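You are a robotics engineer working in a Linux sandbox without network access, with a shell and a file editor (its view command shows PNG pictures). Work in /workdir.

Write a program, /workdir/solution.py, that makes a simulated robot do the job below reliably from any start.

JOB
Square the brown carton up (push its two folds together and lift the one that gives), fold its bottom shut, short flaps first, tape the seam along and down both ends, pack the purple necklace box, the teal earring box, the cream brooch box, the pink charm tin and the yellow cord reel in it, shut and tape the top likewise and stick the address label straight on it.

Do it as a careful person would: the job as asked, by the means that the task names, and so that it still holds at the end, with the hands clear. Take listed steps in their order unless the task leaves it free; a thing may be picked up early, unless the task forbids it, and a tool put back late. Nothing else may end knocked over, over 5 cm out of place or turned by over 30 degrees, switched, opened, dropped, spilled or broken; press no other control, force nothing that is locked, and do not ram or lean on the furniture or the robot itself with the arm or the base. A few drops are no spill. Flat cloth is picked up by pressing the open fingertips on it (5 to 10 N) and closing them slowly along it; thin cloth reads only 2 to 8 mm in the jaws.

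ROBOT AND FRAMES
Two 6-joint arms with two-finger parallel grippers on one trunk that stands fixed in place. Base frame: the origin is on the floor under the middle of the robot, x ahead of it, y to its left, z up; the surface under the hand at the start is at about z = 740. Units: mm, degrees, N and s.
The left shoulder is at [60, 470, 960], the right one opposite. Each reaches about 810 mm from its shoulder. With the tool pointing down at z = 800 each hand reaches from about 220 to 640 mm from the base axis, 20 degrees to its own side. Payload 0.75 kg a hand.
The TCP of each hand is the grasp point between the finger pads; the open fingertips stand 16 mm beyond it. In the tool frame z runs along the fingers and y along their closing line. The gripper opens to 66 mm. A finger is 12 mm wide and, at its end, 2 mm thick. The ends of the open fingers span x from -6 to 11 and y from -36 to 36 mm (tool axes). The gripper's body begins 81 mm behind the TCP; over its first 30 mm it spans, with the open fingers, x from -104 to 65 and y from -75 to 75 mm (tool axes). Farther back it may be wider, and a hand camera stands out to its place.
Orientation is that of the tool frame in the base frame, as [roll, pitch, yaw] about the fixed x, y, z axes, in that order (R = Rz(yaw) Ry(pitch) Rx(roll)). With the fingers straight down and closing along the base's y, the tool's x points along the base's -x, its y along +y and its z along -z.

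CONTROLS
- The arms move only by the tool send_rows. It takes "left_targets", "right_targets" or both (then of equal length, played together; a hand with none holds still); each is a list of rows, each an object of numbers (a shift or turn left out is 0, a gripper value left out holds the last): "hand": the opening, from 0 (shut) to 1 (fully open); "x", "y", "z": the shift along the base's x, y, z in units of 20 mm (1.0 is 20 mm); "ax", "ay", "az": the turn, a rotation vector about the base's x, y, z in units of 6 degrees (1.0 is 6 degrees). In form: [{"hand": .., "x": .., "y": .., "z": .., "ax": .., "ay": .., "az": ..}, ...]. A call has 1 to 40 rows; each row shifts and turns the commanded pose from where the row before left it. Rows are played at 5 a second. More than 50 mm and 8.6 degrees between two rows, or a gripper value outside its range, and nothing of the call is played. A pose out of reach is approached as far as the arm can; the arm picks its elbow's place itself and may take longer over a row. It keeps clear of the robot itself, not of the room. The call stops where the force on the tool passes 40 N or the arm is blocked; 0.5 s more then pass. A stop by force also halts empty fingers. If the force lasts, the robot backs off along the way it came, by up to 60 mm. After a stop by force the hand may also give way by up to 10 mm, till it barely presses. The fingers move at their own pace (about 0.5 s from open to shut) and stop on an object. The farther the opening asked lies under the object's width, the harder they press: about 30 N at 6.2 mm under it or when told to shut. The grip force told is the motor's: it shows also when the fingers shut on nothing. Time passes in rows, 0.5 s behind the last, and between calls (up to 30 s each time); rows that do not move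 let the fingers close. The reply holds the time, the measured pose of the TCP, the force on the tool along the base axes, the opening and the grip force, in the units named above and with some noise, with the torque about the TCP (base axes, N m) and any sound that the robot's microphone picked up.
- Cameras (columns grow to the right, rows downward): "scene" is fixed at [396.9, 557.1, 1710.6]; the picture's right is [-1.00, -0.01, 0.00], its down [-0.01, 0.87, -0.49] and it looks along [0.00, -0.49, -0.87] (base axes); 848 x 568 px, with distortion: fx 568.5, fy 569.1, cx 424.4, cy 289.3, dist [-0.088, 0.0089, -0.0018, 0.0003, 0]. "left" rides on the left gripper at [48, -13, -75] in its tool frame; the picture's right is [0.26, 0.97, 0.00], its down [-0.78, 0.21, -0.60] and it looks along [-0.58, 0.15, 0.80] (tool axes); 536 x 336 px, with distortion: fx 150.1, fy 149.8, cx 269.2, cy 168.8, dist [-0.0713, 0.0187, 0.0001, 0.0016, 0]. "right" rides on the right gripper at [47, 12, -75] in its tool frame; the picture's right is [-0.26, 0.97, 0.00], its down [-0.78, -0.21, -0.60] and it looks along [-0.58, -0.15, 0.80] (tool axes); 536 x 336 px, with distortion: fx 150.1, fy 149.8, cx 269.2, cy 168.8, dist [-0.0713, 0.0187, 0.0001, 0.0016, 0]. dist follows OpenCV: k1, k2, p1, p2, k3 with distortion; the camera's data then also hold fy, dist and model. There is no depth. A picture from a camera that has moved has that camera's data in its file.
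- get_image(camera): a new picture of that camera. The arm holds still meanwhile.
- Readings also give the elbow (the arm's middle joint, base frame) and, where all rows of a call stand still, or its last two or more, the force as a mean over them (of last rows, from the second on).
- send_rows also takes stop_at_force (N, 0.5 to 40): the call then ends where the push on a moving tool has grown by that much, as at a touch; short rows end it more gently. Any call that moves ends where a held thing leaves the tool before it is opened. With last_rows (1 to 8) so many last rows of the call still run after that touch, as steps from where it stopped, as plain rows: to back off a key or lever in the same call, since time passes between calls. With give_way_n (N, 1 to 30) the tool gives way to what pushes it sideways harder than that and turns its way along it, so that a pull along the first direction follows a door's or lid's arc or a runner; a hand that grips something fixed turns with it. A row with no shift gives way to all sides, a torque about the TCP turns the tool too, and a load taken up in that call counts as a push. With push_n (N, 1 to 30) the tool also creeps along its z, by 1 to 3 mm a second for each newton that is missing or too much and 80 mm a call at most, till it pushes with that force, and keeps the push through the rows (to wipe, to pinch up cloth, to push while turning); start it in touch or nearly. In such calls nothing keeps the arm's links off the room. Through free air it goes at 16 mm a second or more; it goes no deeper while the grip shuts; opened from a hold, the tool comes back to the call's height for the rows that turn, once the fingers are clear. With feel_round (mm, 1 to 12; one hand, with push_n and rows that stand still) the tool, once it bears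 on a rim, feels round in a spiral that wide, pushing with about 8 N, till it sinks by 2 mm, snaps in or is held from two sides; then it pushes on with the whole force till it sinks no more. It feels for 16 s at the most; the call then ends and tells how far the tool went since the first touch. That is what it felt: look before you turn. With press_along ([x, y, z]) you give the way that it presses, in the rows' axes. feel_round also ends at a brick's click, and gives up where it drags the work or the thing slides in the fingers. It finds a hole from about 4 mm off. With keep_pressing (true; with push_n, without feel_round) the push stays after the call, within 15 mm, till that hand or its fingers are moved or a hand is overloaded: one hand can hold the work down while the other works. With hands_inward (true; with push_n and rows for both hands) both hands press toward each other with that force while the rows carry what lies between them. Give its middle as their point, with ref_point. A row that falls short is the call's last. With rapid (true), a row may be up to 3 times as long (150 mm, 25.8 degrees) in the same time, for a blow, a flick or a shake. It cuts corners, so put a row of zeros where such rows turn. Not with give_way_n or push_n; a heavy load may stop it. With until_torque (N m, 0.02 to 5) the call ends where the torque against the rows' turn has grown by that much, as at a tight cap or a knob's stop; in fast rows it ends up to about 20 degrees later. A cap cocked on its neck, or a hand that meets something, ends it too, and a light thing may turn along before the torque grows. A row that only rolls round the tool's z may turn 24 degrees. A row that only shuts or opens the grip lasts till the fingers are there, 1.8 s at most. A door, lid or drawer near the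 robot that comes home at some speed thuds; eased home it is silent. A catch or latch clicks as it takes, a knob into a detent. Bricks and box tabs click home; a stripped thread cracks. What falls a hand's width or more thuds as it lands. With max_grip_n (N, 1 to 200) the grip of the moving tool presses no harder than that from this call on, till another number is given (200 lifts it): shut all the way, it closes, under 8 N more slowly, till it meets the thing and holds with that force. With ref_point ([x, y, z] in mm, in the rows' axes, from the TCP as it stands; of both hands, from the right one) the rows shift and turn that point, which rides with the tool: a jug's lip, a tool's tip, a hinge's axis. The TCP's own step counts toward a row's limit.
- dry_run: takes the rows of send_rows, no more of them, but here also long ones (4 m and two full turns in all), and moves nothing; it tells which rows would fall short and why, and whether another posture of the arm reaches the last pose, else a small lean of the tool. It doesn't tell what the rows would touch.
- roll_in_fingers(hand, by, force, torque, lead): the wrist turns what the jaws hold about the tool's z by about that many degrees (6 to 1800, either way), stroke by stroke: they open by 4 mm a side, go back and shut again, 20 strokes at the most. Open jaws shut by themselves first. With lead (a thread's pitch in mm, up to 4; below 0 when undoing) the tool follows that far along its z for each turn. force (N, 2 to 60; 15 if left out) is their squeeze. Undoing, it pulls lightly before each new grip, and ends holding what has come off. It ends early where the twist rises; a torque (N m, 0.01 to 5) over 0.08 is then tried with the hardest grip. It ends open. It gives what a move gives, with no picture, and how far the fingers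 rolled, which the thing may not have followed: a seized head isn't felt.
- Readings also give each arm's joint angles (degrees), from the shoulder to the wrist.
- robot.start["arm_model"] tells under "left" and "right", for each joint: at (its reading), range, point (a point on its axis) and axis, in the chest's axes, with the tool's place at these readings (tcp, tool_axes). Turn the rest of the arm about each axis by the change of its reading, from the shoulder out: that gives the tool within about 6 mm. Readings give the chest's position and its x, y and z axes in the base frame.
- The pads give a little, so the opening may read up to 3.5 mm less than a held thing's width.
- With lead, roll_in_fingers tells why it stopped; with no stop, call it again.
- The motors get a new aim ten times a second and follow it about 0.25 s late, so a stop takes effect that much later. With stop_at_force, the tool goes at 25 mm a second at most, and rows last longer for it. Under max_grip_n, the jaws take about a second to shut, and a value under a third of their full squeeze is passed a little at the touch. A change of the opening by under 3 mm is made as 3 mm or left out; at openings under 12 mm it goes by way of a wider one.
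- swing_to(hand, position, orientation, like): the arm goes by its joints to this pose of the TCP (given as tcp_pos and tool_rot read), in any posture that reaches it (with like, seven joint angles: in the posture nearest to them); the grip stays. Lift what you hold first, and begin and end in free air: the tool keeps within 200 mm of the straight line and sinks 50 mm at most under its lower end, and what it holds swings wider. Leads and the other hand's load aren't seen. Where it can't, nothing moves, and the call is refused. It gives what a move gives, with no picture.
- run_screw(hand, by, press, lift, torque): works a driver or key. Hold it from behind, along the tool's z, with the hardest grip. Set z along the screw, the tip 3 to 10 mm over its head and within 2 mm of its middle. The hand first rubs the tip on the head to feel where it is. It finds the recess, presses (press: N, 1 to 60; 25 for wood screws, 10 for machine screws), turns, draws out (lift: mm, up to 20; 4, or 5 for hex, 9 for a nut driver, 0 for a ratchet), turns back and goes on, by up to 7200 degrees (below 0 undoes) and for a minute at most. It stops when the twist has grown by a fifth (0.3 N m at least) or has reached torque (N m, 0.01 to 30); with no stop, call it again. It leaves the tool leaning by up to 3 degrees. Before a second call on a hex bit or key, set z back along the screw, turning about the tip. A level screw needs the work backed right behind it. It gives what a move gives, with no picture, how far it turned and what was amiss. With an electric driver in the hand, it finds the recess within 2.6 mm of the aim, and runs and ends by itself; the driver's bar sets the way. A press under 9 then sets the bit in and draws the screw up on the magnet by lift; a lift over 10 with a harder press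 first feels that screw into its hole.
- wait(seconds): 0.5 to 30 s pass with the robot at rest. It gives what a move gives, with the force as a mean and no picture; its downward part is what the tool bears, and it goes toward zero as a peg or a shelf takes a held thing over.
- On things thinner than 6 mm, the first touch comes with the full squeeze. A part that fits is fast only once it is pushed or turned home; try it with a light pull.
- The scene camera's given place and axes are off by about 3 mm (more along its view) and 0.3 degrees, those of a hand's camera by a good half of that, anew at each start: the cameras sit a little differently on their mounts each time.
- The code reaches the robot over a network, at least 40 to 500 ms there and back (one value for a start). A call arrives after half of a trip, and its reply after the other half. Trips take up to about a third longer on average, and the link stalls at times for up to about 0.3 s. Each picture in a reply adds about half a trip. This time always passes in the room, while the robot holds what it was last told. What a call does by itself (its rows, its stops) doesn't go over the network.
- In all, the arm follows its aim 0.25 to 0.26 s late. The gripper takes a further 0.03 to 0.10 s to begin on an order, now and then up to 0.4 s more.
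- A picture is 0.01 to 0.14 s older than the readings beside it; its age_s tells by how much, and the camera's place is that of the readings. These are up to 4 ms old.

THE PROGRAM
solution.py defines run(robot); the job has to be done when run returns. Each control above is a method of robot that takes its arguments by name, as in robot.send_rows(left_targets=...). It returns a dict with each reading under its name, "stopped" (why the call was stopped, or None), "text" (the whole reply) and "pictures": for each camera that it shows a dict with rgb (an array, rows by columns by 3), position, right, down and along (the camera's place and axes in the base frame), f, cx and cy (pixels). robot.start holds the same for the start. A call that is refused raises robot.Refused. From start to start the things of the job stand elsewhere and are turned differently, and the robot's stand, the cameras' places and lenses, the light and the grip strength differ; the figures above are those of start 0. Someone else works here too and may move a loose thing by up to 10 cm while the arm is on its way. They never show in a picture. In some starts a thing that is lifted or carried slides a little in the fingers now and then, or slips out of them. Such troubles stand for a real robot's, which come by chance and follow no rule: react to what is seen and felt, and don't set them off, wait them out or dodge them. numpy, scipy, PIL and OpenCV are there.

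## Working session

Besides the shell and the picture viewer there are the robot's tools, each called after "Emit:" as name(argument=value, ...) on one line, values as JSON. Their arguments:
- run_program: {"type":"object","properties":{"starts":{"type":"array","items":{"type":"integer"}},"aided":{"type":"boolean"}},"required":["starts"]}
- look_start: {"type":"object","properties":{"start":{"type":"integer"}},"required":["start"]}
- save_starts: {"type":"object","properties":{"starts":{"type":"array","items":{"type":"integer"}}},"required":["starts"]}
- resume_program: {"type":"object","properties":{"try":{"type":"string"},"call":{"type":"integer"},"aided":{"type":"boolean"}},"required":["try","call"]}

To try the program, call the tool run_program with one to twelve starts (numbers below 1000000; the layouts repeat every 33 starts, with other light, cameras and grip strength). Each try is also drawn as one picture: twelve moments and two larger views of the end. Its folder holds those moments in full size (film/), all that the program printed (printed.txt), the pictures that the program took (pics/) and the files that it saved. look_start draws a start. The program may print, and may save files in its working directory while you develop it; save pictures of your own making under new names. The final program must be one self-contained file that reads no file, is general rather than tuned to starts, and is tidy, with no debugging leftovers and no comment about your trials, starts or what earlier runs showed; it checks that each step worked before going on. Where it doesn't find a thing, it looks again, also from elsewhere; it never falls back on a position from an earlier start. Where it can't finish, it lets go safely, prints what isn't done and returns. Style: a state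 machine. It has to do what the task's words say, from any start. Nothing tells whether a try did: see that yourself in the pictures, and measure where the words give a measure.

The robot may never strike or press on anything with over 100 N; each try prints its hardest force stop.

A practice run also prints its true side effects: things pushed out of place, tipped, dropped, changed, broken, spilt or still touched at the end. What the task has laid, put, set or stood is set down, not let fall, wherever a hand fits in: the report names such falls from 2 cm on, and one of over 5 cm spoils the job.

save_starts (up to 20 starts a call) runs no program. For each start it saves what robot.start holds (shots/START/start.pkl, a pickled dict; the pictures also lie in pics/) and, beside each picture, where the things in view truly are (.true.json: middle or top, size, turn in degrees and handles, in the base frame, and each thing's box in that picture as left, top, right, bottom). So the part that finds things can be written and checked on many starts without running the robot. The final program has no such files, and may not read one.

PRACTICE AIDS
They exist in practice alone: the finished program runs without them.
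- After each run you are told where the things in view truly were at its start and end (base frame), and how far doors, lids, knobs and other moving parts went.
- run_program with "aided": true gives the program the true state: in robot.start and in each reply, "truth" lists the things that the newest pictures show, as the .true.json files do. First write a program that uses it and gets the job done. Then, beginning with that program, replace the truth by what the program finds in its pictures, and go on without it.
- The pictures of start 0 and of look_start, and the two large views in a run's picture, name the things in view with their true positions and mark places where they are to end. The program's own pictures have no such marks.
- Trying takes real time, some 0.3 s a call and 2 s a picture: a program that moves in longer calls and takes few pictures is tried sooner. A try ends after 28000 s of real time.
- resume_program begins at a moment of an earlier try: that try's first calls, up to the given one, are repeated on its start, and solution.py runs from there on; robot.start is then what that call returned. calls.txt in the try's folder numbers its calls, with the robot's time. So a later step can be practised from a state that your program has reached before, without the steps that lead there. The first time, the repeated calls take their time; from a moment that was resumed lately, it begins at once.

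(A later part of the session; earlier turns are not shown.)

```bash
cd /workdir; cat src/eyes.py src/dev.py
```

```text
from edges import *

# ---------------------------------------------------------------- finding things

# A tint is how the logarithm of a colour differs from the table's: in brightness, in red less green, and in green less blue.
TINTING = np.array([[1 / 3, 1, 0], [1 / 3, -1, 1], [1 / 3, 0, -1]])
RED, WHITE, BROWN, DARK = (-0.55, 0.7, -0.14), (0.23, -0.12, -0.19), (-0.24, 0.06, 0.06), (-0.78, -0.13, -0.25)
TOPS = ((-0.41, 0.2, -0.49), (-0.34, -0.69, -0.23), WHITE, WHITE, DARK)
TIN_LID = block((-19, 19), (-19, 19), (17.5, 18), drum=True)
MARKS = {name: [(TIN_LID if name == "charm tin" else SHAPES[name][0], tint)] for name, tint in zip(GOODS, TOPS)}
MARKS.update(carton=[(Box(np.eye(4), (LENGTH + WIDTH, HEIGHT + 2 * FLAP, 8)), BROWN)],
             gun=[(SHAPES["gun"][0], RED), (SHAPES["gun"][3], RED)],
             label=[(SHAPES["label"][0], WHITE), (block((60, 82), (-55, 55), (-1, 0)), DARK)],
             board=[(SHAPES["board"][0], (-0.27, -0.09, -0.24))])
OUTLINES = dict(SHAPES, gun=SHAPES["gun"][:4], board=[Box(np.eye(4), (180, 290, 11))], easel=SHAPES["easel"][:1])
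OUTLINES["charm tin"] = SHAPES["charm tin"] + [TIN_LID]
HEIGHTS = dict(carton=6.0, gun=29.0, label=75.0, board=5.5)       # of the middles of things above the table
CELL = 4.0
SHADE = 0.6                      # a thing may be in shadow, so looking darker counts for less
EVERYWHERE = vec(180, -700), vec(780, 560)


def likeness(views, P, tint, others=()):
    """How like a tint the pictures show some points to be, from 0 to 1, and how well they show them past some boxes."""
    total, weights = np.zeros(P.shape[:-1]), np.full(P.shape[:-1], 0.01)
    for view in views:
        uv, way = view.project(P), view.T[:3, 3] - P
        off = ((view.sample(view.log, uv) - view.table) @ TINTING - tint) / (vec(0.13, 0.05, 0.05) + 0.25 * np.abs(tint))
        off[..., 0] = np.maximum(off[..., 0], off[..., 0] * SHADE)
        far = np.linalg.norm(way, axis=-1)
        weight = view.sees(uv) * np.minimum(view.f[0] / far, 0.7) * (np.maximum(way[..., 2], 0) / far) ** 2
        for box in others:
            weight *= ~box.hides(view.T[:3, 3], P)
        total, weights = total + weight * np.exp(-0.5 * (off * off).sum(-1)), weights + weight
    return total / weights, weights


def stencil(box, turn):
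    """Weights that add up a map inside the footprint of a turned box, less what lies just round it."""
    size = math.ceil((np.linalg.norm(box.T[:2, 3]) + np.linalg.norm(box.half[:2]) + 14) / CELL)
    steps = np.arange(-size, size + 1) * CELL
    P = np.dstack([*np.meshgrid(steps, steps), np.zeros((len(steps),) * 2)]) @ rot(Z, turn) + Z * box.T[2, 3]
    distance = box.distance(P)
    inside, ring = distance < 0, (distance > 2) & (distance < 14)
    return inside / inside.sum() - 0.7 * ring / ring.sum()


def spot(views, name, height, area, taken, last=()):
    """The few poses at which the colours of a thing are best seen in an area, each with its score; where it was last has a lead."""
    xs, ys = (np.arange(a, b, CELL) for a, b in zip(*area))
    P = np.dstack([*np.meshgrid(xs, ys), np.zeros((len(ys), len(xs)))])
    marks = MARKS[name]
    turns = range(0, 360 if len(marks) > 1 else 1 if marks[0][0].drum else 180, 10)
    scores = 0
    for box, tint in marks:
        like = likeness(views, P + Z * (height + box.T[2, 3] + box.half[2]), tint)[0]
        for other in taken:
            like[other.distance(P + Z * other.T[2, 3]) < 0] = 0
        scores = scores + np.array([cv2.filter2D(like, -1, stencil(box, turn), borderType=cv2.BORDER_CONSTANT) for turn in turns]) / len(marks)
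    out = [(T.copy(), 1.4 * scores[:, np.linalg.norm(P[..., :2] - T[:2, 3], axis=-1) < 6].max(initial=0.1)) for T in last]
    least = max(0.12, scores.max() / 2)
    for _ in range(3):
        k, row, column = np.unravel_index(scores.argmax(), scores.shape)
        if scores.max() > least:
            out.append((pose(P[row, column] + Z * height, rot(Z, turns[k])), scores.max()))
        scores[:, np.linalg.norm(P - P[row, column], axis=-1) < marks[0][0].half[0] + 15] = 0
    return out


def flat_carton(T):
    """The flat carton on a footprint; the end toward the robot is to be its bottom."""
    along = T[:3, 0] * np.sign(T[1, 0])
    return Carton(pose(T[:3, 3], np.column_stack([along, Z, np.cross(along, Z)])))


def outline(name, T):
    return flat_carton(T).boxes() if name == "carton" else [part.moved(T) for part in OUTLINES[name]]


def stance(carton, x):
    """The carton slid over the table, and then perhaps with its corners and its upper flaps bent."""
    out = carton.copy(slid(carton.T, x), carton.corner + sum(x[3:4]))
    for wall, by in zip(WALLS, x[4:]):
        out.flaps[upper(carton), wall] += by
    return out.settled()


def read_flaps(views, carton, others):
    """The standing carton with each of its upper flaps at the angle that the pictures bear out best."""
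    end = upper(carton)
    for wall in LONG + LONG[:1] + SHORT:
        if wall in SHORT and max(carton.flaps[end, over] for over in LONG) > 25:
            break
        k, expected = 4 + list(carton.flaps).index((end, wall)), carton.flaps[end, wall]
        rest = carton.boxes()
        flap, scores = rest.pop(k), {}
        rest = [Box(box.T, 2 * box.half + 14) for box in rest]
        for angle in range(5 * round(min(expected, 0) / 5) - 15, 91 if wall in LONG else 116, 5):
            box = Box(carton.flap(end, wall, angle) @ pose(Z * FLAP / 2), 2 * flap.half)
            gains = Edges(views, lambda _: [box], np.zeros(0), rest + others, 12).gains(1.5)
            scores[angle] = (gains - 0.1).sum() - 0.04 * min(abs(angle - expected), 40)
        carton.flaps[end, wall] = max(scores, key=scores.get)
    return carton


class Eyes:
    """Takes the pictures, and keeps the room's things where the pictures show them."""

    def __init__(self, hands):
        self.hands, self.arm, self.room, self.things = hands, hands.arm, hands.room, hands.room.things
        self.seats = unpack(0 * ERROR_SPREAD)[1]
        self.tables = {}

    def look(self, *cameras):
        if set(cameras) & set(SIDE):
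            self.hands.call("wait", seconds=0.5)
        return [self.toned(self.take(camera)) for camera in cameras]

    def take(self, camera):
        return View(camera, self.hands.call("get_image", camera=camera)["pictures"][camera], self.arm, self.seats[camera])

    def toned(self, view):
        """Notes in a picture what colour the table has in it."""
        P = np.stack(np.meshgrid(np.arange(250, 800, 12.0), np.arange(-660, 520, 12.0), TABLE), -1).reshape(-1, 3)
        for box in self.room.boxes(("table", "unknown")):
            P = P[~box.hides(view.T[:3, 3], P + Z)]
        uv = view.project(P)
        colours = view.sample(view.log, uv)[view.sees(uv)]
        if len(colours) > 150:
            self.tables[view.camera] = np.median(colours[colours.mean(1) >= np.median(colours.mean(1))], 0)
        view.table = self.tables.get(view.camera, np.log(vec(210, 170, 120)))
        return view

    def others(self, *names):
        return self.room.boxes(("table", "platform", "odds") + names)

    def around(self, name, margin):
        P = np.vstack([box.frame(100) for box in self.things[name].boxes()])[:, :2]
        return P.min(0) - margin, P.max(0) + margin

    def find(self, name, views, area=EVERYWHERE, least=0.025):
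        """Looks for a thing in an area by its colours, and lays its edges on those in the pictures. Tells whether it is there."""
        others = self.others(name, "feeder" if name == "label" else name)
        height = TABLE + (HEIGHTS[name] if name in HEIGHTS else SHAPES[name][0].half[2] + 2 * HEIGHTS["board"])
        top, found, last = least, None, [self.things[name].T] if name in self.things and name != "carton" else []
        for T, colour in spot(views, name, height, area, [box for box in others if name in GOODS and box.name != "board"], last):
            if name in GOODS and self.room.ground(SHAPES[name][0].moved(T)) == TABLE:
                T[2, 3] = TABLE + SHAPES[name][0].half[2]
            seen = fit(views, lambda x: outline(name, slid(T, x)), (12, 12, 10), others, 10 if name in GOODS else 14)
            if colour * seen.share > top:
                top, found = colour * seen.share, slid(T, seen.x)
        self.note("find", name, found, top)
        if found is not None:
            self.put(name, found)
        return found is not None

    def put(self, name, T):
        if name == "carton":
            self.things[name] = flat_carton(T)
            return
        for part in (name, "feeder")[:1 + (name == "label")]:
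            self.things.setdefault(part, Thing(part, T)).T = T

    def survey(self, views):
        """Learns the robot's errors and the places of the things from many pictures. Gives the things that it does not find."""
        offsets, self.seats = unpack(calibrate(views))
        for side, arm in self.arm.items():
            arm.offsets, arm.stand = offsets[side], np.eye(4)
        views = [self.toned(view) for view in views]
        starts = [pose((700, y, TABLE), rot(Z, turn)) for y in (-120, 0, 120) for turn in (-15, 0, 15)]
        seen, T = max(((fit(views, lambda x: outline("easel", slid(T, x)), (60, 70, 10), (), 30, 4), T) for T in starts), key=lambda pair: pair[0].score)
        self.note("easel", slid(T, seen.x)[:2, 3], heading(slid(T, seen.x)[:3, 0]), seen.share)
        self.put("easel", slid(T, seen.x))
        missing = [name for name in ("gun", "label", "carton", "board") if not self.find(name, views)]
        missing = missing or [name for name in GOODS if not (self.find(name, views, self.around("board", 0)) or self.find(name, views))]
        if not missing:
            self.level(views)
        return missing

    def level(self, views):
        """Finds how high the robot truly stands, and how it leans, from the heights of the things on the table."""
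        names = GOODS + ("gun", "label", "carton")
        poses = [self.things[name].T for name in names]
        poses[-1] = pose(poses[-1][:3, 3], rot(Z, heading(poses[-1][:3, 0])))

        def stand(x):
            return pose((400, 0, TABLE + x[0]), from_rotvec((x[1], x[2], 0))) @ pose((-400, 0, -TABLE))

        def moved(x):
            return [slid(T, by) for T, by in zip(poses, x[3:].reshape(-1, 3))]

        x = np.zeros(3 + 3 * len(names))
        for _ in range(2):
            x = polish(views, lambda x: [box for name, T in zip(names, moved(x)) for box in outline(name, T)], x,
                       np.diag(np.r_[0.1, 10, 10, np.full(3 * len(names), 0.05)]), self.things["feeder"].boxes(), 12,
                       lambda x: [stand(x) @ view.T for view in views])
        self.note("stand", x[:3])
        for name, T in zip(names, moved(x)):
            self.put(name, T)
        for arm in self.arm.values():
            arm.stand = stand(x)

    def thing(self, name, *cameras):
        """Looks for a thing round about where it was, and with both hands' cameras also everywhere else. Tells whether it is found."""
        views = self.look(*cameras)
        return self.find(name, views, self.around(name, 130), 0.035) or set(cameras) > set(SIDE) and self.find(name, views, least=0.05)

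    def nearest(self, views, guesses, reach):
        """The one of some guesses at the carton that fits the pictures best when it is slid by up to reach."""
        others = self.others("carton")
        starts = [guess.copy(shifted(guess.T, (x, y, 0))) for guess in guesses
                  for x, y in itertools.product(range(-reach, reach + 1, 40), repeat=2) if math.hypot(x, y) <= reach + 10]
        fits = [fit(views, lambda x: stance(start, x).boxes(), (25, 25, 12), others, 18) for start in starts]
        return max(((seen, stance(start, seen.x)) for seen, start in zip(fits, starts)), key=lambda pair: pair[0].score)[1]

    def carton(self, views, guesses, flaps):
        """The carton as some pictures show it, with or without its upper flaps measured; None if they don't show it."""
        others, top, found = self.others("carton"), 0.12, None
        for reach in (0, 120):
            carton, spread = self.nearest(views, guesses, reach), (5, 5, 2, 10)
            if flaps and carton.stands():
                carton, spread = read_flaps(views, carton, others), spread + (6, 6, 6, 6)
            seen = fit(views, lambda x: stance(carton, x).boxes(), spread, others, 12, 0 if carton.stands() else 1)
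            if seen.share > top:
                top, found = seen.share, stance(carton, seen.x)
            if top > (0.22 if carton.stands() else 0.19) and gap(found.T, guesses[0].T)[0] < 14:
                break
        self.note("carton", found, top, reach)
        return found

    def held(self, side):
        """Measures how a thing sits in a hand, where it may swing or slide. Tells whether it is seen there."""
        arm = self.arm[side]
        views, name, was = self.look("scene", side), arm.load.name, arm.at @ arm.hold
        others = self.others() + arm.load.boxes(was)[len(OUTLINES[name]):]
        pivot = pose(arm.at[:3, 3], was[:3, :3])
        if name == "gun":
            starts = [(0, 1), (0, 2)]
        else:
            starts = [(along, 1) for along in (0, 20, -20, 40, -40, 60, -60) if abs(along) < SHAPES[name][0].half[0]]
        top, found = 0.17 if name == "gun" else 0.08, None
        for along, wide in starts:
            def placed(x):
                return pivot @ nudge(x) @ inv(pivot) @ shifted(was, level(arm.at[:3, 0]) * along)

            seen = fit(views, lambda x: outline(name, placed(x)), wide * vec(8, 4, 5, 6, 8, 12), others, 6, 6)
            score = seen.share if name == "gun" else (seen.share + 0.1) * self.coloured(views, name, placed(seen.x)) * (1.2 if along == 0 else 1)
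            if score > top:
                top, found = score, placed(seen.x)
            if name == "gun" and top > 0.2:
                break
        self.note("held", name, found, top)
        if found is not None:
            arm.hold = inv(arm.at) @ found
        return found is not None

    def coloured(self, views, name, T):
        """How much of the top of a thing at a pose has its colour, as far as the pictures show it."""
        box, tint = MARKS[name][0]
        steps = np.linspace(-0.7, 0.7, 9)
        P = apply(T @ box.T, np.array([(x, y, 1) for x in steps for y in steps]) * box.half)
        like, weights = likeness(views, P + Z, tint, self.others(name))
        if name == "label": self.note("coloured", like @ weights / weights.sum())
        return like @ weights / weights.sum()

    def label_on(self, views, T):
        """The pose of the label if it lies flat near a pose, else None."""
        seen = fit(views, lambda x: outline("label", slid(T, x)), (30, 25, 15), (), 10, 4)
        self.note("label", slid(T, seen.x), seen.share)
        return slid(T, seen.x) if seen.share > 0.15 and self.coloured(views, "label", slid(T, seen.x)) > 0.25 else None

    def tape_on(self, views, carton):
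        """Whether a strip of another colour than the card runs all along the carton's seam."""
        P = apply(seam_frame(carton), np.stack(np.meshgrid(np.linspace(-95, 95, 11), (-45, -10, 10, 45), 0), -1)[:, :, 0])
        contrasts = []
        for view in views:
            uv = view.project(P)
            tints = view.sample(view.log, uv) @ TINTING
            contrasts.append(np.linalg.norm(tints[[1, 2]] - tints[[0, 3]], axis=-1).min(0) * view.sees(uv).all(0))
        self.note("tape", np.max(contrasts, 0) * 10)
        return np.mean(np.max(contrasts, 0) > 0.12) > 0.8
"""Development helpers: resumable state, truth, printing."""
import pickle, os, time, json, sys, traceback
from job import *
from scipy.optimize import least_squares
np.set_printoptions(precision=1, suppress=True, linewidth=200, legacy='1.25')
NAMES = {'purple necklace box':'necklace box','teal earring box':'earring box','cream brooch box':'brooch box','pink charm tin':'charm tin','yellow cord reel':'cord reel','grey project board':'board','red tape gun':'gun','address label':'label'}
fm = lambda v, m='%.0f': ','.join(m % x for x in np.ravel(v))
def key(r):
    return '/workdir/states/%s_%s_%s.pkl' % (r['t'], '_'.join(map(str, r['left_tcp_pos'])), '_'.join(map(str, r['right_tcp_pos'])))
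def nearest(r):
    want = np.array([r['t'], *r['left_tcp_pos'], *r['right_tcp_pos']]); c = []
    for f in os.listdir('/workdir/states'):
        d = np.abs(np.array(f[:-4].split('_'), float) - want)
        if d[0] < 0.35 and d[1:].max() < 1.2: c.append((round(d[0], 1) + (d[1:].max() > 0.55), -os.path.getmtime('/workdir/states/' + f), f))
    return '/workdir/states/' + min(c)[2]
def txt(a):
    if isinstance(a, dict): return '{' + ' '.join(f'{str(k)[:1]}:{txt(v)}' for k, v in a.items()) + '}'
    if isinstance(a, np.ndarray): return fm(a, '%.1f')
    if isinstance(a, float): return '%.1f' % a
    return str(a)
class Bot(Mover):
    n = 0
    def __getstate__(s): return {k: v for k, v in s.__dict__.items() if k not in ('robot', 'reply')}
    def call(s, name, **kw):
        s.n += 1
        if not hasattr(s, 'heard'): s.heard = collections.Counter()
        r = super().call(name, **kw)
        for l in r['text'].split('\n'):
            if 'heard' in l and 'rip' not in l: print(f'    [{s.n}]', l)
        return r
    def play(s, *a, **kw):
        r = super().play(*a, **kw)
        if r: print(f'    [{s.n}] STOP', r[:400 if 'FULL' in os.environ else 90])
        return r
    def free(s, left=None, right=None, **kw):
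        try: super().free(left, right, **kw)
        finally:
            for h, w in (('left', left), ('right', right)):
                if w is not None and gap(s.arm[h].at, w[-1] if isinstance(w, list) else w)[0] > 5: s.show('SHORT', h[0])
    def show(s, tag='', hands='lr'):
        out = f'  [{s.n}] {tag}'
        for h in SIDE:
            if h[0] not in hands: continue
            a = s.arm[h]; T = a.at; G = a.goal
            out += f' | {h[0].upper()} p={fm(T[:3,3])} e={fm(T[:3,3]-G[:3,3])} r={fm(to_rotvec(T[:3,:3]@G[:3,:3].T))} F={fm(a.force)} j={a.jaws:.0f}'
        print(out)
def gun_true(t, prior):
    c = np.array(t['centre']); h = np.array(t['handles'][0]) - c
    def res(v):
        R = from_rotvec(v) @ prior[:3, :3]
        return np.r_[R @ vec(-93.2, -17, 0) - h, np.degrees(np.arccos(np.clip(R[2, 2], -1, 1))) - t['tilt'], wrap(heading(R[:, 0]) - t['yaw']) * np.hypot(*R[:2, 0]), v * 0.05]
    return pose(c, from_rotvec(least_squares(res, vec(.1, .1, .1)).x) @ prior[:3, :3])
def carton_true(truth, guess=None):
    if guess is None:
        t = truth['brown carton']; A = rot(Z, t['yaw'] + 180) @ X; guess = Carton(pose(t['centre'], np.column_stack([A, Z, np.cross(A, Z)])))
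    c = guess.copy(); T0 = c.T; obs = []
    for k, t in truth.items():
        if not k.startswith('brown carton') or 'inside' in k: continue
        w = k.split()[2:]
        if not w: obs.append(('wall', 'front', t))
        elif w[1] == 'wall':
            obs.append(('wall', w[0], t)); c.corner = t['now'] if w[0] != 'back' else 180 - t['now']
        else:
            e = TOP if w[1] == 'top' else BOTTOM; c.flaps[e, w[0]] = t['now']; obs.append((e, w[0], t))
    if not obs: return c
    def res(v):
        c.T = pose(T0[:3, 3] + v[:3], from_rotvec(v[3:]) @ T0[:3, :3]); r = [v * 0.003]
        for e, w, t in obs:
            if e == 'wall': r.append(c.wall(w)[:3, 3] - t['centre'])
            else:
                F = c.flap(e, w); r += [F[:3, 3] - t['pivot'], apply(F, Z * FLAP / 2) - t['centre'], 60 * np.cross(F[:3, 0], t['axis'])]
        return np.concatenate(r)
    s = least_squares(res, np.ones(6) * 0.01); r = res(s.x); c.err = np.abs(r[6:]).max()
    return c
def ctxt(c): return f'c={fm(c.T[:3,3])} x={fm(c.T[:3,0],"%.2f")} z={fm(c.T[:3,2],"%.2f")} th={c.corner:.1f} B={fm([c.flaps[BOTTOM,w] for w in WALLS])} T={fm([c.flaps[TOP,w] for w in WALLS])}'
def true_things(truth):
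    out = {}
    for k, t in truth.items():
        if k not in NAMES: continue
        n = NAMES[k]; out[n] = Thing(n, pose(t['centre'], rot(Z, t['yaw'] + 90 * (n == 'label'))), SHAPES[n]); out[n].tilt = t.get('tilt', 0)
        if n == 'label': out['feeder'] = Thing('feeder', out[n].T, SHAPES['feeder'])
    return out
class DevEyes(Eyes):
    truth = {}; all = None; G = np.eye(4)
    def look(s, *cams):
        s.truth = {}; return super().look(*cams)
    def take(s, cam):
        r = s.hands.call('get_image', camera=cam); p = r['pictures'][cam]
        s.truth.update({t['name']: t for t in r.get('truth', [])}); s.all = dict(s.all or {}, **s.truth)
        nm = f'{s.hands.n:04d}{cam[0]}_{s.job.state}'
        cv2.imwrite(nm + '.png', p['rgb'][..., ::-1])
        pickle.dump(dict(pic={k: v for k, v in p.items() if k != 'rgb'}, truth=r.get('truth'), arm=s.hands.arm, things=s.things, error=s.seats[cam], G=s.G, guesses=s.job.guesses), open(nm + '.pkl', 'wb'))
        return View(cam, p, s.arm, s.seats[cam])
    def survey(s, views):
        s.quiet = True; m = super().survey(views); s.quiet = False
        json.dump(s.all, open('layout.json', 'w')); pickle.dump(s.things, open('things.pkl', 'wb'))
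        print('grip', [s.arm[h].squeeze for h in SIDE])
        if s.all and not m:
            th = true_things(s.all); th['carton'] = carton_true(s.all); N = [n for n in th if n not in ('feeder', 'board')]
            A = np.array([th[n].T[:3, 3] for n in N]); B = np.array([s.things[n].T[:3, 3] for n in N])
            x = least_squares(lambda x: (apply(pose((x[0], x[1], 0), rot(Z, x[2])), A) - B)[:, :2].ravel(), [0, 0, 0.1], loss='cauchy').x
            s.G = pose((x[0], x[1], 0), rot(Z, x[2])); print('G', fm(x, '%.1f'), 'errors', ' '.join(fm(d) for d in (B - apply(s.G, A))[:, :2]))
        return m
    quiet = False
    def note(s, kind, *a):
        n = f'    [{s.hands.n}]'
        if kind == 'carton':
            c, share, reach = a
            if c is None: print(n, 'CARTON NOT SEEN'); return
            out = ''
            if 'brown carton' in s.truth or any(k.startswith('brown carton') for k in s.truth):
                t = carton_true(s.truth, c.copy(inv(s.G) @ c.T)); t.T = s.G @ t.T; d = gap(t.T, c.T); e = upper(t); f = [c.flaps[e, w] - t.flaps[e, w] for w in WALLS]
                if d[0] > 4 or d[1] > 2 or abs(t.corner - c.corner) > 3 or (s.job.state == 'check' and c.stands() and e not in s.job.taped and np.abs(f).max() > 6): out = f'ERR {fm(c.T[:3,3]-t.T[:3,3])} {d[1]:.0f} th {c.corner-t.corner:.0f} fl {fm(f)}'
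            if out or s.job.state in ('check', 'recover') or gap(c.T, s.things['carton'].T)[0] > 6:
                print(n, f'c={fm(c.T[:3,3])} yaw={heading(c.T[:3,0] if abs(c.T[2,0])<0.7 else c.T[:3,2]):.0f} th={c.corner:.0f} fl={fm([c.flaps[upper(c),w] for w in WALLS])} off=%.0f/%.0f' % gap(c.T, s.things['carton'].T), f'{share:.2f}' + '+' * (reach > 0), out)
        elif kind == 'find':
            name, T, top = a; t = true_things(s.truth).get(name)
            if s.quiet:
                if top < 0.07: print(n, 'weak', name, '%.3f' % top)
            elif T is None: print(n, 'no', name)
            else:
                d = T[:3, 3] - apply(s.G, t.T[:3, 3]) if t else 0 * Z; m = np.linalg.norm(T[:3, 3] - s.things[name].T[:3, 3])
                if np.linalg.norm(d) > 4 or m > 5 or top < 0.06: print(n, name, 'ERR', fm(d), 'moved %.0f' % m, '%.3f' % top)
        elif kind == 'held':
            name, T, share = a; out = ''; arm = s.arm['right' if name == 'gun' else 'left']
            if T is None: print(n, 'HELD NOT SEEN'); return
            if name == 'gun' and 'red tape gun' in s.truth: e = apply(T, ROLLER) - apply(s.G @ gun_true(s.truth['red tape gun'], T), ROLLER)
            elif name in true_things(s.truth): e = T[:3, 3] - apply(s.G, true_things(s.truth)[name].T[:3, 3])
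            else: e = 0 * Z
            d = gap(T, arm.at @ arm.hold)
            if np.abs(e).max() > 5 or d[0] > 9 + 8 * (name == 'gun') or share < 0.22: print(n, 'held', name, 'moved %.0f/%.0f' % d, '%.2f' % share, 'ERR', fm(e))
        elif kind == 'label':
            S = inv(seam_frame(s.things['carton'])); L = S @ a[0]; t = s.truth.get('address label'); out = ''
            if t: out = f"true {fm(apply(S @ s.G, t['centre']))} yaw {wrap(t['yaw'] + heading((S @ s.G)[:3, 0]), 90):.0f} z {fm(t['foot_top_z'])}"
            print(n, 'label', fm(L[:2, 3]), 'yaw %.1f' % wrap(heading(L[:3, 0]), 180), '%.2f' % a[1], out)
        else: print(n, kind, *(('%.2f' % x if isinstance(x, float) else txt(x)) for x in a))
def note(s, *a): print(f'    [{s.hands.n}]', *map(txt, a))
Job.note = note
def mark(job):
    """makes a moment that can be resumed"""
    if job.state in ('check', None): return
    job.hands.play({'left': [(job.arm['left'].aimed, job.arm['left'].push)]}, {}); job.eyes.truth = {}
    pickle.dump(job, open(key(job.hands.reply), 'wb'))
    print(f'[{job.hands.n}] t={job.hands.reply["t"]:.0f} {job.state}')
def begin(robot):
    if robot.start['t'] > 0:
        job = pickle.load(open(nearest(robot.start), 'rb')); job.hands.robot = robot; job.hands.reply = robot.start
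        return job
    hands = Bot(robot)
    job = Job(hands, DevEyes(hands)); job.eyes.job = job
    return job
def drive(job, until=()):
    try:
        while job.state and job.state not in until:
            job.step(); mark(job)
    except Exception:
        print(traceback.format_exc()[-700:]); return False
    return True
CAMS = dict(left=([48, -13, -75], [[0.26, 0.97, 0], [-0.78, 0.21, -0.6], [-0.58, 0.15, 0.8]]), right=([47, 12, -75], [[-0.26, 0.97, 0], [-0.78, -0.21, -0.6], [-0.58, -0.15, 0.8]]))
def camera_pose(h, p, target, up=Z, low=22):
    """tool pose with the camera at p, the target `low` degrees above the picture's middle"""
    u, _, vt = np.linalg.svd(np.column_stack(CAMS[h][1])); C = u @ vt @ rot(X, low)
    a = unit(target - p); d = unit(-up + a * (up @ a)); W = np.column_stack([np.cross(d, a), d, a])
    return place(CAMS[h][0], p, W @ C.T)
def trace(job, cams=('scene',), what='carton'):
    """prints the truth after every move"""
    hands = job.hands; play = Bot.play
    def traced(s, *a, **k):
        r = play(s, *a, **k); e = job.eyes; e.truth = {}
        for cam in cams: e.take(cam)
        if what == 'carton' and any(k.startswith('brown') for k in e.truth):
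            trace.c = carton_true(e.truth, getattr(trace, 'c', job.carton)); c = trace.c.copy(e.G @ trace.c.T)
            print('   ', s.n, ctxt(c)[:-24], 'tips', *(fm(apply(inv(c.T), apply(s.arm[h].at, EDGE)) - apply(inv(c.T), folds(c)[h])) for h in SIDE))
        elif what in e.truth: t = e.truth[what]; print('   ', s.n, t['centre'], t.get('yaw'), t.get('tilt'), t.get('foot_top_z')); s.show()
        return r
    Bot.play = traced
```

```bash
cd /workdir; cat src/room.py src/bodies.py; cat src/mock.py; cat src/stub.txt; cat exp/ed.py exp/lg.sh
```

```text
from arms import *

# ---------------------------------------------------------------- room

FURNITURE = [block((235, 1000), (-700, 540), (600, TABLE), name="table"),
             block((-500, 180), (-600, 600), (600, 833), name="platform"),
             block((0, 1000), (-1000, -700), (600, 1800), name="wall"),
             block((800, 1000), (-700, 540), (600, 850), name="odds and ends")]
LEVER = vec(8, 7, 6, 2.5, 3.5, 1.5)        # about how many mm of the hand's way one degree of each joint makes
ROAMING = np.array([[-110, -70, 25, -165, 10, -168], [110, 68, 165, 165, 118, 168]], float)
REACH = 590.0


def other(side):
    return "left" if side == "right" else "right"


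def body(arm, q=None, loaded=True):
    """An arm with what it holds, as boxes."""
    q = arm.aimed if q is None else q
    _, elbow, wrist = forward(arm.side, q + arm.offsets)
    parts = PALM + finger_boxes(arm.opening) + [part.moved(arm.hold) for part in (arm.load.parts if arm.load and loaded else ())]
    T = arm.true(q)
    return [part.moved(T, "hand") for part in parts] + [beam(shoulder(arm.side), elbow, 100), beam(elbow, wrist, 70)]


def off_line(P, a, b):
    """How far points (rows, points, 3) lie from one line piece for each row."""
    a, d = a[:, None], (b - a)[:, None]
    s = np.clip(((P - a) * d).sum(-1) / (d * d).sum(-1), 0, 1)
    return np.linalg.norm(P - a - s[..., None] * d, axis=-1).min(1)


class Room:
    """What stands where, and how the arms get past it."""

    def __init__(self, arms):
        self.arm = arms
        self.things = {}

    def boxes(self, but=()):
        held = [arm.load for arm in self.arm.values()]
        out = FURNITURE + [box for thing in self.things.values() if not any(thing is load for load in held) for box in thing.boxes()]
        return [box for box in out if not any(word in box.name for word in but)]

    def clearance(self, side, Q, boxes, opening=None, most=60.0):
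        """For rows of joint readings, how near the arm comes to some boxes, and the hand to its own arm."""
        arm = self.arm[side]
        T, elbow, wrist = forward(side, np.atleast_2d(Q) + arm.offsets)
        local = [fingers(arm.opening if opening is None else opening), PALM_POINTS]
        local = np.vstack(local + [apply(arm.hold, part.frame()) for part in (arm.load.parts if arm.load else ())])
        P = apply(arm.stand, local @ T[:, :3, :3].transpose(0, 2, 1) + T[:, None, :3, 3])
        middle = P.mean(1)
        radius = np.linalg.norm(local - local.mean(0), axis=1).max()
        limbs = np.concatenate([np.linspace(elbow, wrist, 9, axis=1), np.linspace(shoulder(side), elbow, 7, axis=1)[:, 3:]], 1)
        outer = P[:, local[:, 2] > -150]
        base = np.tile(shoulder(side), (len(T), 1))
        out = np.minimum.reduce([np.full(len(T), most), 2 * (off_line(outer, elbow, wrist) - 25),
                                 off_line(outer, base, elbow) - 50, off_line(P, base, base - Z * 120) - 75])
        for box in boxes:
            near = box.distance(middle) < radius + out
            if near.any():
                out[near] = np.minimum(out[near], box.distance(P[near]).min(1))
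            out = np.minimum(out, box.distance(limbs).min(1) - 40)
        return out

    def ease(self, side, Q):
        """How far, in about mm, joint readings are from the ends of the arm's range."""
        Q = np.atleast_2d(Q)
        reach = np.linalg.norm(forward(side, Q + self.arm[side].offsets)[2] - shoulder(side), axis=1)
        return min((REACH - reach.max()) / 2, (JOINT_HI - 3 - Q).min(), (Q - JOINT_LO - 3).min(), Q[:, 4].min() - 8)

    def rate(self, ways, but=(), opening=None, boxes=None):
        """The least room that one or both hands have along lists of poses; very low if they cannot follow them."""
        runs = {side: [self.arm[side].solve(T) for T in way] for side, way in ways.items()}
        if any(q is None for run in runs.values() for q in run):
            return -1000.0
        runs = {side: np.array(run) for side, run in runs.items()}
        if any(np.abs(np.diff(run, axis=0)).max(initial=0) > 150 for run in runs.values()):
            return -500.0
        boxes = self.boxes(but) if boxes is None else boxes
        least = min(min(self.ease(side, run), self.clearance(side, run, boxes, opening).min()) for side, run in runs.items())
        if len(runs) == 2:
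            for left, right in zip(runs["left"], runs["right"]):
                least = min(least, self.clearance("left", left, body(self.arm["right"], right), opening)[0] / 2)
        return least

    def ways_out(self, side, q):
        """Joint readings a little way back, up and to the arm's own side."""
        arm = self.arm[side]
        T = arm.true(q)
        ways = (-T[:3, 2], Z, unit(Z - T[:3, 2] + 1e-6), unit(Z + Y * SIDE[side]), Y * SIDE[side])
        out = [arm.solve(shifted(T, way * by)) for way in ways for by in (40, 90)]
        return [far for far in out if far is not None and np.abs(far - q).max() < 60]

    def route(self, side, goal, boxes):
        """Joint readings that lead to a goal past some boxes, as wide of them as can be."""
        for margin, attempts in ((22, 150), (15, 400), (8, 800)):
            if path := self.search(side, goal, boxes, float(margin), attempts):
                return path
        raise Trouble(f"the {side} arm finds no clear way")

    def search(self, side, goal, boxes, margin, attempts):
        start = self.arm[side].aimed
        ends = np.array([start, goal])
        room = self.clearance(side, ends, boxes) - 2

        def clear(a, b):
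            Q = np.linspace(a, b, 2 + int(np.linalg.norm((b - a) * LEVER) / 16))
            need = np.minimum(margin, (room + 0.12 * np.linalg.norm((Q[:, None] - ends) * LEVER, axis=2)).min(1))
            return all(np.all(self.clearance(side, Q[k::4], boxes, most=margin) >= need[k::4]) for k in (1, 3, 0, 2) if k < len(Q))

        if clear(start, goal):
            return [goal]
        rng = np.random.default_rng(1)
        trees = [[[q]] + [[q, out] for out in self.ways_out(side, q) if clear(q, out)] for q in ends]
        for attempt in range(attempts):
            grown, met = trees[attempt % 2], trees[1 - attempt % 2]
            spread = 100 + min(2 * attempt, 300)
            middle = start + rng.random() * (goal - start) if rng.random() < 0.6 else grown[rng.integers(len(grown))][-1]
            aimed = middle + rng.normal(size=6) * spread / LEVER / 1.5 - vec(0, 8, 0, 0, 0, 0)
            aimed = np.clip(aimed, *ROAMING)
            branch = min(grown, key=lambda path: np.linalg.norm((path[-1] - aimed) * LEVER))
            q = branch[-1] + (aimed - branch[-1]) * min(1, rng.choice((220, 120, 50)) / (np.linalg.norm((aimed - branch[-1]) * LEVER) + 1e-6))
            if self.ease(side, q) < 0 or not clear(branch[-1], q):
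                continue
            grown.append(branch + [q])
            link = min(met, key=lambda path: np.linalg.norm((path[-1] - q) * LEVER))
            if clear(q, link[-1]):
                path = grown[-1] + link[::-1]
                return self.shorten(path[::-1] if attempt % 2 else path, clear)[1:]
        return None

    @staticmethod
    def shorten(path, clear):
        out, i = path[:1], 0
        while i < len(path) - 1:
            i = next(k for k in range(len(path) - 1, i, -1) if k == i + 1 or clear(path[i], path[k]))
            out.append(path[i])
        for share in (0.5, 0.5, 0.3):
            for k in range(1, len(out) - 1):
                q = out[k] + share * ((out[k - 1] + out[k + 1]) / 2 - out[k])
                if clear(out[k - 1], q) and clear(q, out[k + 1]):
                    out[k] = q
        return out

    def ground(self, box):
        """The height of what a box would stand on there; None if it would lie over the board's rim."""
        board = self.things["board"].boxes()[0]
        inside = (np.abs(apply(inv(board.T), box.frame())[:, :2]) < board.half[:2] - 5).all(1)
        return TABLE + 2 * board.half[2] if inside.all() else None if inside.any() else TABLE

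    def space(self, boxes, but=()):
        """How near some boxes come to the loose things in the room."""
        P = np.vstack([box.frame() for box in boxes])
        return min(box.distance(P).min() for box in self.boxes(("table",) + tuple(but)))


class Mover(Hands):
    """Hands that know the room."""

    def __init__(self, robot):
        super().__init__(robot)
        self.room = Room(self.arm)

    def travel(self, left=None, right=None, jaws=None, but=(), step=45.0):
        """Takes one or both hands through free air to a pose."""
        goals = {side: self.arm[side].solve(T) for side, T in (("left", left), ("right", right)) if T is not None}
        if any(q is None for q in goals.values()):
            raise Trouble("a hand cannot reach its place")
        for side, opening in (jaws or {}).items():
            self.arm[side].opening = opening
        room, boxes = self.room, self.room.boxes(but)
        for attempt in range(3):
            order = sorted(goals, key=lambda s: -room.clearance(s, goals[s], body(self.arm[other(s)]))[0])
            routes, at = {}, {side: arm.aimed for side, arm in self.arm.items()}
            for side in order:
                routes[side] = room.route(side, goals[side], boxes + body(self.arm[other(side)], at[other(side)]))
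                at[side] = goals[side]
            runs = self.spread(routes, step)
            together = len(runs) == 2 and all(room.clearance("left", a, body(self.arm["right"], b))[0] > 45
                                              for a, b in zip(runs["left"], runs["right"]))
            batches = [runs] if together else [self.spread({side: routes[side]}, step) for side in order]
            if not any(self.glide(batch, {s: o for s, o in (jaws or {}).items() if s in batch}) for batch in batches):
                break
        else:
            raise Trouble("an arm is stopped on its way")
        for side in goals:
            if self.arm[side].lost or gap(self.arm[side].at, self.arm[side].goal)[0] > 12:
                T = self.arm[side].goal
                self.arm[side].resync()
                self.free(**{side: T})
from geom import *

# ---------------------------------------------------------------- shapes

TABLE = 740.0
CARD, LENGTH, WIDTH, HEIGHT, FLAP = 3.5, 220.0, 150.0, 101.0, 76.5
WALLS = ("front", "left", "back", "right")
SHORT, LONG = ("left", "right"), ("front", "back")
BOTTOM, TOP = -1, 1
OPEN = 66.0
TIP = vec(0, 0, 16)


@functools.lru_cache(None)
def unit_edges(counts, drum):
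    """For a box of half size one: points on its edges, the way each edge runs, and the normals of the faces that meet there."""
    marks = [(2 * np.arange(count) + 1) / max(count, 1) - 1 for count in counts]
    if drum:
        rows = [(out + Z * z, np.cross(Z, out), out, Z * z) for a in np.linspace(0, 360, 3 * counts[0], endpoint=False)
                for out in [rot(Z, a) @ X] for z in (1, -1)]
        rows += [(rot(Z, a) @ X + Z * z, Z, rot(Z, a - 4) @ X, rot(Z, a + 4) @ X) for a in range(0, 360, 8) for z in marks[2]]
    else:
        rows = [(way * s + u * a + v * b, way, u * a, v * b) for k in range(3) for way, u, v in [np.roll(np.eye(3), -k, 0)]
                for s in marks[k] for a in (1, -1) for b in (1, -1)]
    return np.array(rows).reshape(-1, 4, 3)


class Box:
    """A block, or a drum round its z axis: its middle and axes, and its size."""

    def __init__(self, T, size, name="", drum=False):
        self.T, self.half, self.name, self.drum = T, np.asarray(size, float) / 2, name, drum

    def moved(self, T, name=None):
        return Box(T @ self.T, 2 * self.half, self.name if name is None else name, self.drum)

    def distance(self, P):
        local = (P - self.T[:3, 3]) @ self.T[:3, :3]
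        if self.drum:
            d = np.stack([np.hypot(local[..., 0], local[..., 1]), np.abs(local[..., 2])], -1) - self.half[1:]
        else:
            d = np.abs(local) - self.half
        return np.sqrt((np.maximum(d, 0) ** 2).sum(-1)) + np.minimum(d.max(-1), 0)

    def frame(self, step=12.0):
        """Points along its edges."""
        if self.drum:
            a = np.linspace(0, 2 * np.pi, math.ceil(2 * np.pi * self.half[0] / step), endpoint=False)
            P = np.vstack([np.column_stack([np.cos(a), np.sin(a), np.full(len(a), z)]) for z in (-1, 0, 1)]) * self.half
        else:
            axes = [np.linspace(-h, h, math.ceil(2 * h / step) + 1) for h in self.half]
            P = np.stack(np.meshgrid(*axes), -1).reshape(-1, 3)
            P = P[(np.abs(P) > self.half - 1e-6).sum(1) >= 2]
        return apply(self.T, P)

    def hides(self, eye, P, shrink=0.3):
        """Which points lie behind it or in it, as seen from somewhere."""
        half = np.maximum(self.half - shrink, 0.01)
        origin = (eye - self.T[:3, 3]) @ self.T[:3, :3]
        ways = (P - eye) @ self.T[:3, :3] + 1e-9
        enter, leave = np.sort([(-half - origin) / ways, (half - origin) / ways], axis=0)
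        if self.drum:
            square = (ways[:, :2] ** 2).sum(1)
            middle = -(ways[:, :2] @ origin[:2]) / square
            chord = np.sqrt(np.maximum(middle ** 2 - (origin[:2] @ origin[:2] - half[0] ** 2) / square, 0))
            enter[:, 0], leave[:, 0] = middle - chord, middle + chord
        return np.maximum(enter.max(1), 0) < np.minimum(leave.min(1), 1)


def block(x, y, z, T=np.eye(4), name="", drum=False):
    """A box between limits along the axes of a frame."""
    limits = np.array([x, y, z], float)
    return Box(T @ pose(limits.mean(1)), limits[:, 1] - limits[:, 0], name, drum)


def beam(a, b, width):
    return Box(pose((a + b) / 2, aim(b - a, x=vec(0.1, 0.2, 1))), (width, width, np.linalg.norm(b - a)), drum=True)


class Thing:
    """A rigid thing: its pose, and its parts in its own frame."""

    def __init__(self, name, T, parts=None):
        self.name, self.T, self.parts = name, T, parts or SHAPES[name]

    def boxes(self, T=None):
        return [part.moved(self.T if T is None else T, self.name) for part in self.parts]


ROLLER, ROLLER_RADIUS = vec(141.5, -50, 0), 11.5
SHAPES = {
    "necklace box": [Box(np.eye(4), (125, 50, 28))],
    "earring box": [Box(np.eye(4), (52, 46, 32))],
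    "brooch box": [Box(np.eye(4), (56, 50, 30))],
    "charm tin": [Box(np.eye(4), (48, 48, 35), drum=True)],
    "cord reel": [Box(np.eye(4), (46, 46, 36), drum=True)],
    "board": [Box(np.eye(4), (190, 300, 11))],
    "gun": [block((-152, -23), (-27.5, -6.5), (-14, 14)), block((-17, 90), (-44.5, 62.5), (-24, 24), drum=True),
            block((129.8, 153.2), (-62.2, -38.8), (-27, 26), drum=True), block((-1.5, 74.5), (-29, 47), (24, 24.6), drum=True),
            block((85, 140), (-52, -22), (-29, 25)), block((-30, 90), (-45, 20), (-29, -25))],
    "feeder": [block((-33, 85), (-60, 60), (-75, -1))],
    "label": [Box(np.eye(4), (114, 76, 0.2))],
    "easel": [block((0, 297), (-210, 210), (-4, 0), pose(R=rot(Y, -62))), block((20, 200), (-205, 205), (0, 30))],
}
GOODS = tuple(SHAPES)[:5]


class Carton:
    """The carton: x runs along it to the left wall, y to the back wall and z to its top."""

    name = "carton"

    def __init__(self, T, corner=2.0, flaps=None):
        self.T, self.corner = T, corner
        self.flaps = dict(flaps or {(end, wall): 0.0 for end in (BOTTOM, TOP) for wall in WALLS})

    def copy(self, T=None, corner=None):
        return Carton(self.T if T is None else T, self.corner if corner is None else corner, self.flaps)

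    def stands(self):
        return abs(self.T[2, 2]) > 0.7

    def settled(self):
        """The same carton, resting on the table."""
        out = self.copy()
        if not self.stands():
            down = self.wall(self.facing(-Z))[:3, 1]
            out.T = pose(self.T[:3, 3], from_rotvec(np.degrees(np.cross(down, -Z))) @ self.T[:3, :3])
        out.T = shifted(out.T, Z * (TABLE - min(box.T[2, 3] - np.abs(box.T[2, :3]) @ box.half for box in out.boxes())))
        return out

    @staticmethod
    def span(wall):
        return (LENGTH, HEIGHT) if wall in LONG else (WIDTH, HEIGHT - 2 * CARD)

    def wall(self, wall):
        """The middle of a wall: y points out of the carton and z to its top."""
        across = vec(-cosd(self.corner), sind(self.corner), 0)
        sign = 1 if wall in ("left", "back") else -1
        out, middle = (Y, across * WIDTH / 2) if wall in LONG else (np.cross(across, Z), X * LENGTH / 2)
        return self.T @ pose(sign * (middle + out * CARD / 2), aim(Z, y=sign * out))

    def facing(self, way, among=WALLS):
        """The wall whose outside looks most nearly that way."""
        return max(among, key=lambda wall: self.wall(wall)[:3, 1] @ way)

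    def flap(self, end, wall, angle=None):
        """The middle of a flap's crease: y points out of its outer face and z to its free edge."""
        angle = self.flaps[end, wall] if angle is None else angle
        return self.wall(wall) @ pose(end * Z * self.span(wall)[1] / 2, aim(end * Z, y=Y) @ rot(X, angle))

    def boxes(self):
        out = [Box(self.wall(w), (self.span(w)[0], CARD, self.span(w)[1]), f"carton {w} wall") for w in WALLS]
        return out + [Box(self.flap(e, w) @ pose(Z * FLAP / 2), (self.span(w)[0] - 2 * CARD, CARD, FLAP),
                          f"carton {w} {'top' if e == TOP else 'bottom'} flap") for e, w in self.flaps]


FINGER_SLICES = [[z] + [np.interp(z, (-72, -36, 16), size) for size in ((-27, -27, -4), (23, 23, 9), (5, 3, 0), (26, 24, 2))]
                 for z in (16, 10, 3, -4, -12, -22, -36, -48, -60, -72)]
FINGER = np.array([[x, y, z] for z, x0, x1, y0, y1 in FINGER_SLICES for x in (x0, x1) for y in (y0, y1)])
PALM = [block((-35, 25), (-75, 75), (-108, -72)), block((40, 60), (-23, 23), (-88, -65)),
        block((-40, 28), (-32, 32), (-165, -108)), block((-25, 25), (-35, 35), (-222, -165)),
        block((-21, 21), (-22, 22), (-33, 0), pose((-82.5, 0, -102), rot(Y, 25))), block((-75, -35), (-22, 22), (-140, -105))]
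PALM_POINTS = np.vstack([box.frame(16) for box in PALM])


def fingers(opening):
    return np.vstack([(FINGER + [0, opening / 2, 0]) * [1, s, 1] for s in (1, -1)])


def finger_boxes(opening):
    return [block((x0, x1), sorted((s * opening / 2, s * (opening / 2 + thick))), z)
            for s in (1, -1) for x0, x1, thick, z in ((-27, 23, 25, (-72, -20)), (-17, 17, 14, (-20, 0)), (-9, 12, 7, (0, 16)))]
"""A kinematic stand-in for the robot, to check reach and clearance offline."""
from dev import *
class MockHands(Mover):
    n = 0; rows = 0
    def __init__(s, start):
        s.robot = None; s.reply = dict(start, text=''); s.arm = {side: Arm(side, start) for side in SIDE}; s.room = Room(s.arm); s.worst = {}; s.heard = collections.Counter()
    def play(s, joints, jaws, **o):
        for side, v in jaws.items(): s.arm[side].opening = v
        s.n += 1; s.rows += len(next(iter(joints.values()))) + 3
        for side, run in joints.items():
            a = s.arm[side]; Q = np.array([q for q, p in run])
            s.keep('ease ' + side[0], s.room.ease(side, Q))
            s.keep('jump ' + side[0], 40 - np.abs(np.diff(np.vstack([a.aimed, Q]), axis=0)).max())
            names = {}
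            for b in s.room.boxes(('carton', 'table')): names.setdefault(b.name, []).append(b)
            s.keep('self ' + side[0], s.room.clearance(side, Q, []).min())
            for n, bs in names.items(): s.keep(n + ' ' + side[0], s.room.clearance(side, Q, bs, most=20).min() if s.room.clearance(side, Q, [], most=20).min() >= 20 else 99)
            o = other(side); Qo = [q for q, p in joints[o]] if o in joints else [s.arm[o].aimed] * len(Q)
            s.keep('arms', min(s.room.clearance(side, Q[i], body(s.arm[o], Qo[i]))[0] for i in range(0, len(Q), 2)))
        for side, run in joints.items():
            a = s.arm[side]; a.aimed = run[-1][0].copy(); a.q = a.aimed.copy(); a.raw = forward(side, a.q)[0]; a.push = run[-1][1]
            a.jaws = a.opening; a.force = 0 * Z; a.lost = False
        s.heard.update(rip=3, snap=1)
    def touch(s, way, most, left=None, right=None, **o): return s.move(left=left, right=right) or True
    def keep(s, k, v): s.worst[k] = min(s.worst.get(k, 99), v)
    def show(s, *a, **k): pass
class MockEyes:
    def __init__(s, hands, truth): s.hands = hands; s.things = hands.room.things; s.truth = truth
    def look(s, *a): return [0]
    def survey(s, views):
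        if 'carton' in s.truth: s.things.update(s.truth); return
        s.things.update(true_things(s.truth)); s.things['carton'] = carton_true(s.truth); s.things['easel'] = Thing('easel', pose((690, -50, TABLE)))
    def carton(s, *a, **k): return s.things['carton']
    def thing(s, *a): return True
    def held(s, *a, **k): return True
    def tape_on(s, *a): return True
    def coloured(s, *a): return 0
    def label_on(s, v, T): return T
Job.seize = lambda s, w, *sides, **o: s.hands.grip(**{h: w for h in sides})
def layout(n):
    if os.path.exists(f'/workdir/layouts/{n}.pkl'): return pickle.load(open(f'/workdir/layouts/{n}.pkl', 'rb'))
    out = json.load(open(f'/workdir/layouts/{n}.json'))
    out.setdefault('red tape gun', dict(centre=[440, -305, 769], yaw=0))
    if 'grey project board' not in out:
        t=out['purple necklace box']; out['grey project board']=dict(centre=list(vec(*t['centre'][:2],745)+rot(Z,t['yaw'])@vec(5.3,-105.3,0)),yaw=t['yaw']+3)
    return out
def mock(n, until=('finish',), verbose=True, limit=8):
    hands = MockHands(pickle.load(open(f'/workdir/shots/{n}/start.pkl', 'rb'))); job = Job(hands, MockEyes(hands, layout(n))); job.note = (lambda *a: print('     ', *map(txt, a))) if 'NOTE' in os.environ else lambda *a: None
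    seen = collections.Counter()
    while job.state and job.state not in until:
        hands.worst = {}; st = job.state; t = time.time(); r0 = hands.rows
        job.stage = st, len(job.taped), len(job.packed); job.tries[job.stage] += 1
        try: job.state = getattr(job, st)()
        except Trouble as e: print(n, st, 'TROUBLE', e); break
        seen[st] += 1
        if st != 'check' and seen[st] > 9: print(n, st, 'LOOP'); break
        bad = {k: round(v) for k, v in hands.worst.items() if v < (limit if k[:4] != 'ease' else 2) and not ('goods' in st and k[:-2] in GOODS and v > -11) and k[:-2] not in dict(fetch_gun=['gun'], fetch_label=['label', 'feeder']).get(st, ())}
        if verbose or bad: print(n, st, bad, '%.1fs cpu, %.0f s' % (time.time() - t, (hands.rows - r0) / 5) if verbose else '')
    return job
if __name__ == '__main__':
    for n in eval(sys.argv[1]): mock(n, sys.argv[2].split(',') if len(sys.argv) > 2 else ('finish',), len(sys.argv) > 3)
import sys; sys.path[:0]=['/workdir/src','/workdir/exp']
from dev import *
def run(robot):
    out=sys.stdout; sys.stdout=open('log.txt','w',buffering=1)
    j=begin(robot); drive(j)
    sys.stdout=out; print(j.state, j.taped, len(j.packed), j.labelled)
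def sub(f,a,b,n=1):
    f='/workdir/src/'+f; s=open(f).read(); assert s.count(a)==n,(f,a,s.count(a)); open(f,'w').write(s.replace(a,b))
def between(f,a,b,new):
    """replaces from the start of a up to (not including) b"""
    f='/workdir/src/'+f; s=open(f).read(); assert s.count(a)==1,(f,a,s.count(a)); i=s.index(a); k=s.index(b,i+1) if b else len(s); open(f,'w').write(s[:i]+new+s[k:])
#!/bin/bash
# lg.sh run : the troubles of each start
for d in /workdir/runs/$1_start*; do echo "== $(basename $d) $(tail -1 $d/log.txt | cut -c1-60)"; grep -n "ERR\|STOP\|SHORT\|NOT SEEN\|^[a-z_]*: \|Trace\|Error\|no \|chose [0-9]* -" $d/log.txt | sed 's/^[0-9]*: *//' | cut -c1-${2:-140} | head -${3:-14}; done
```

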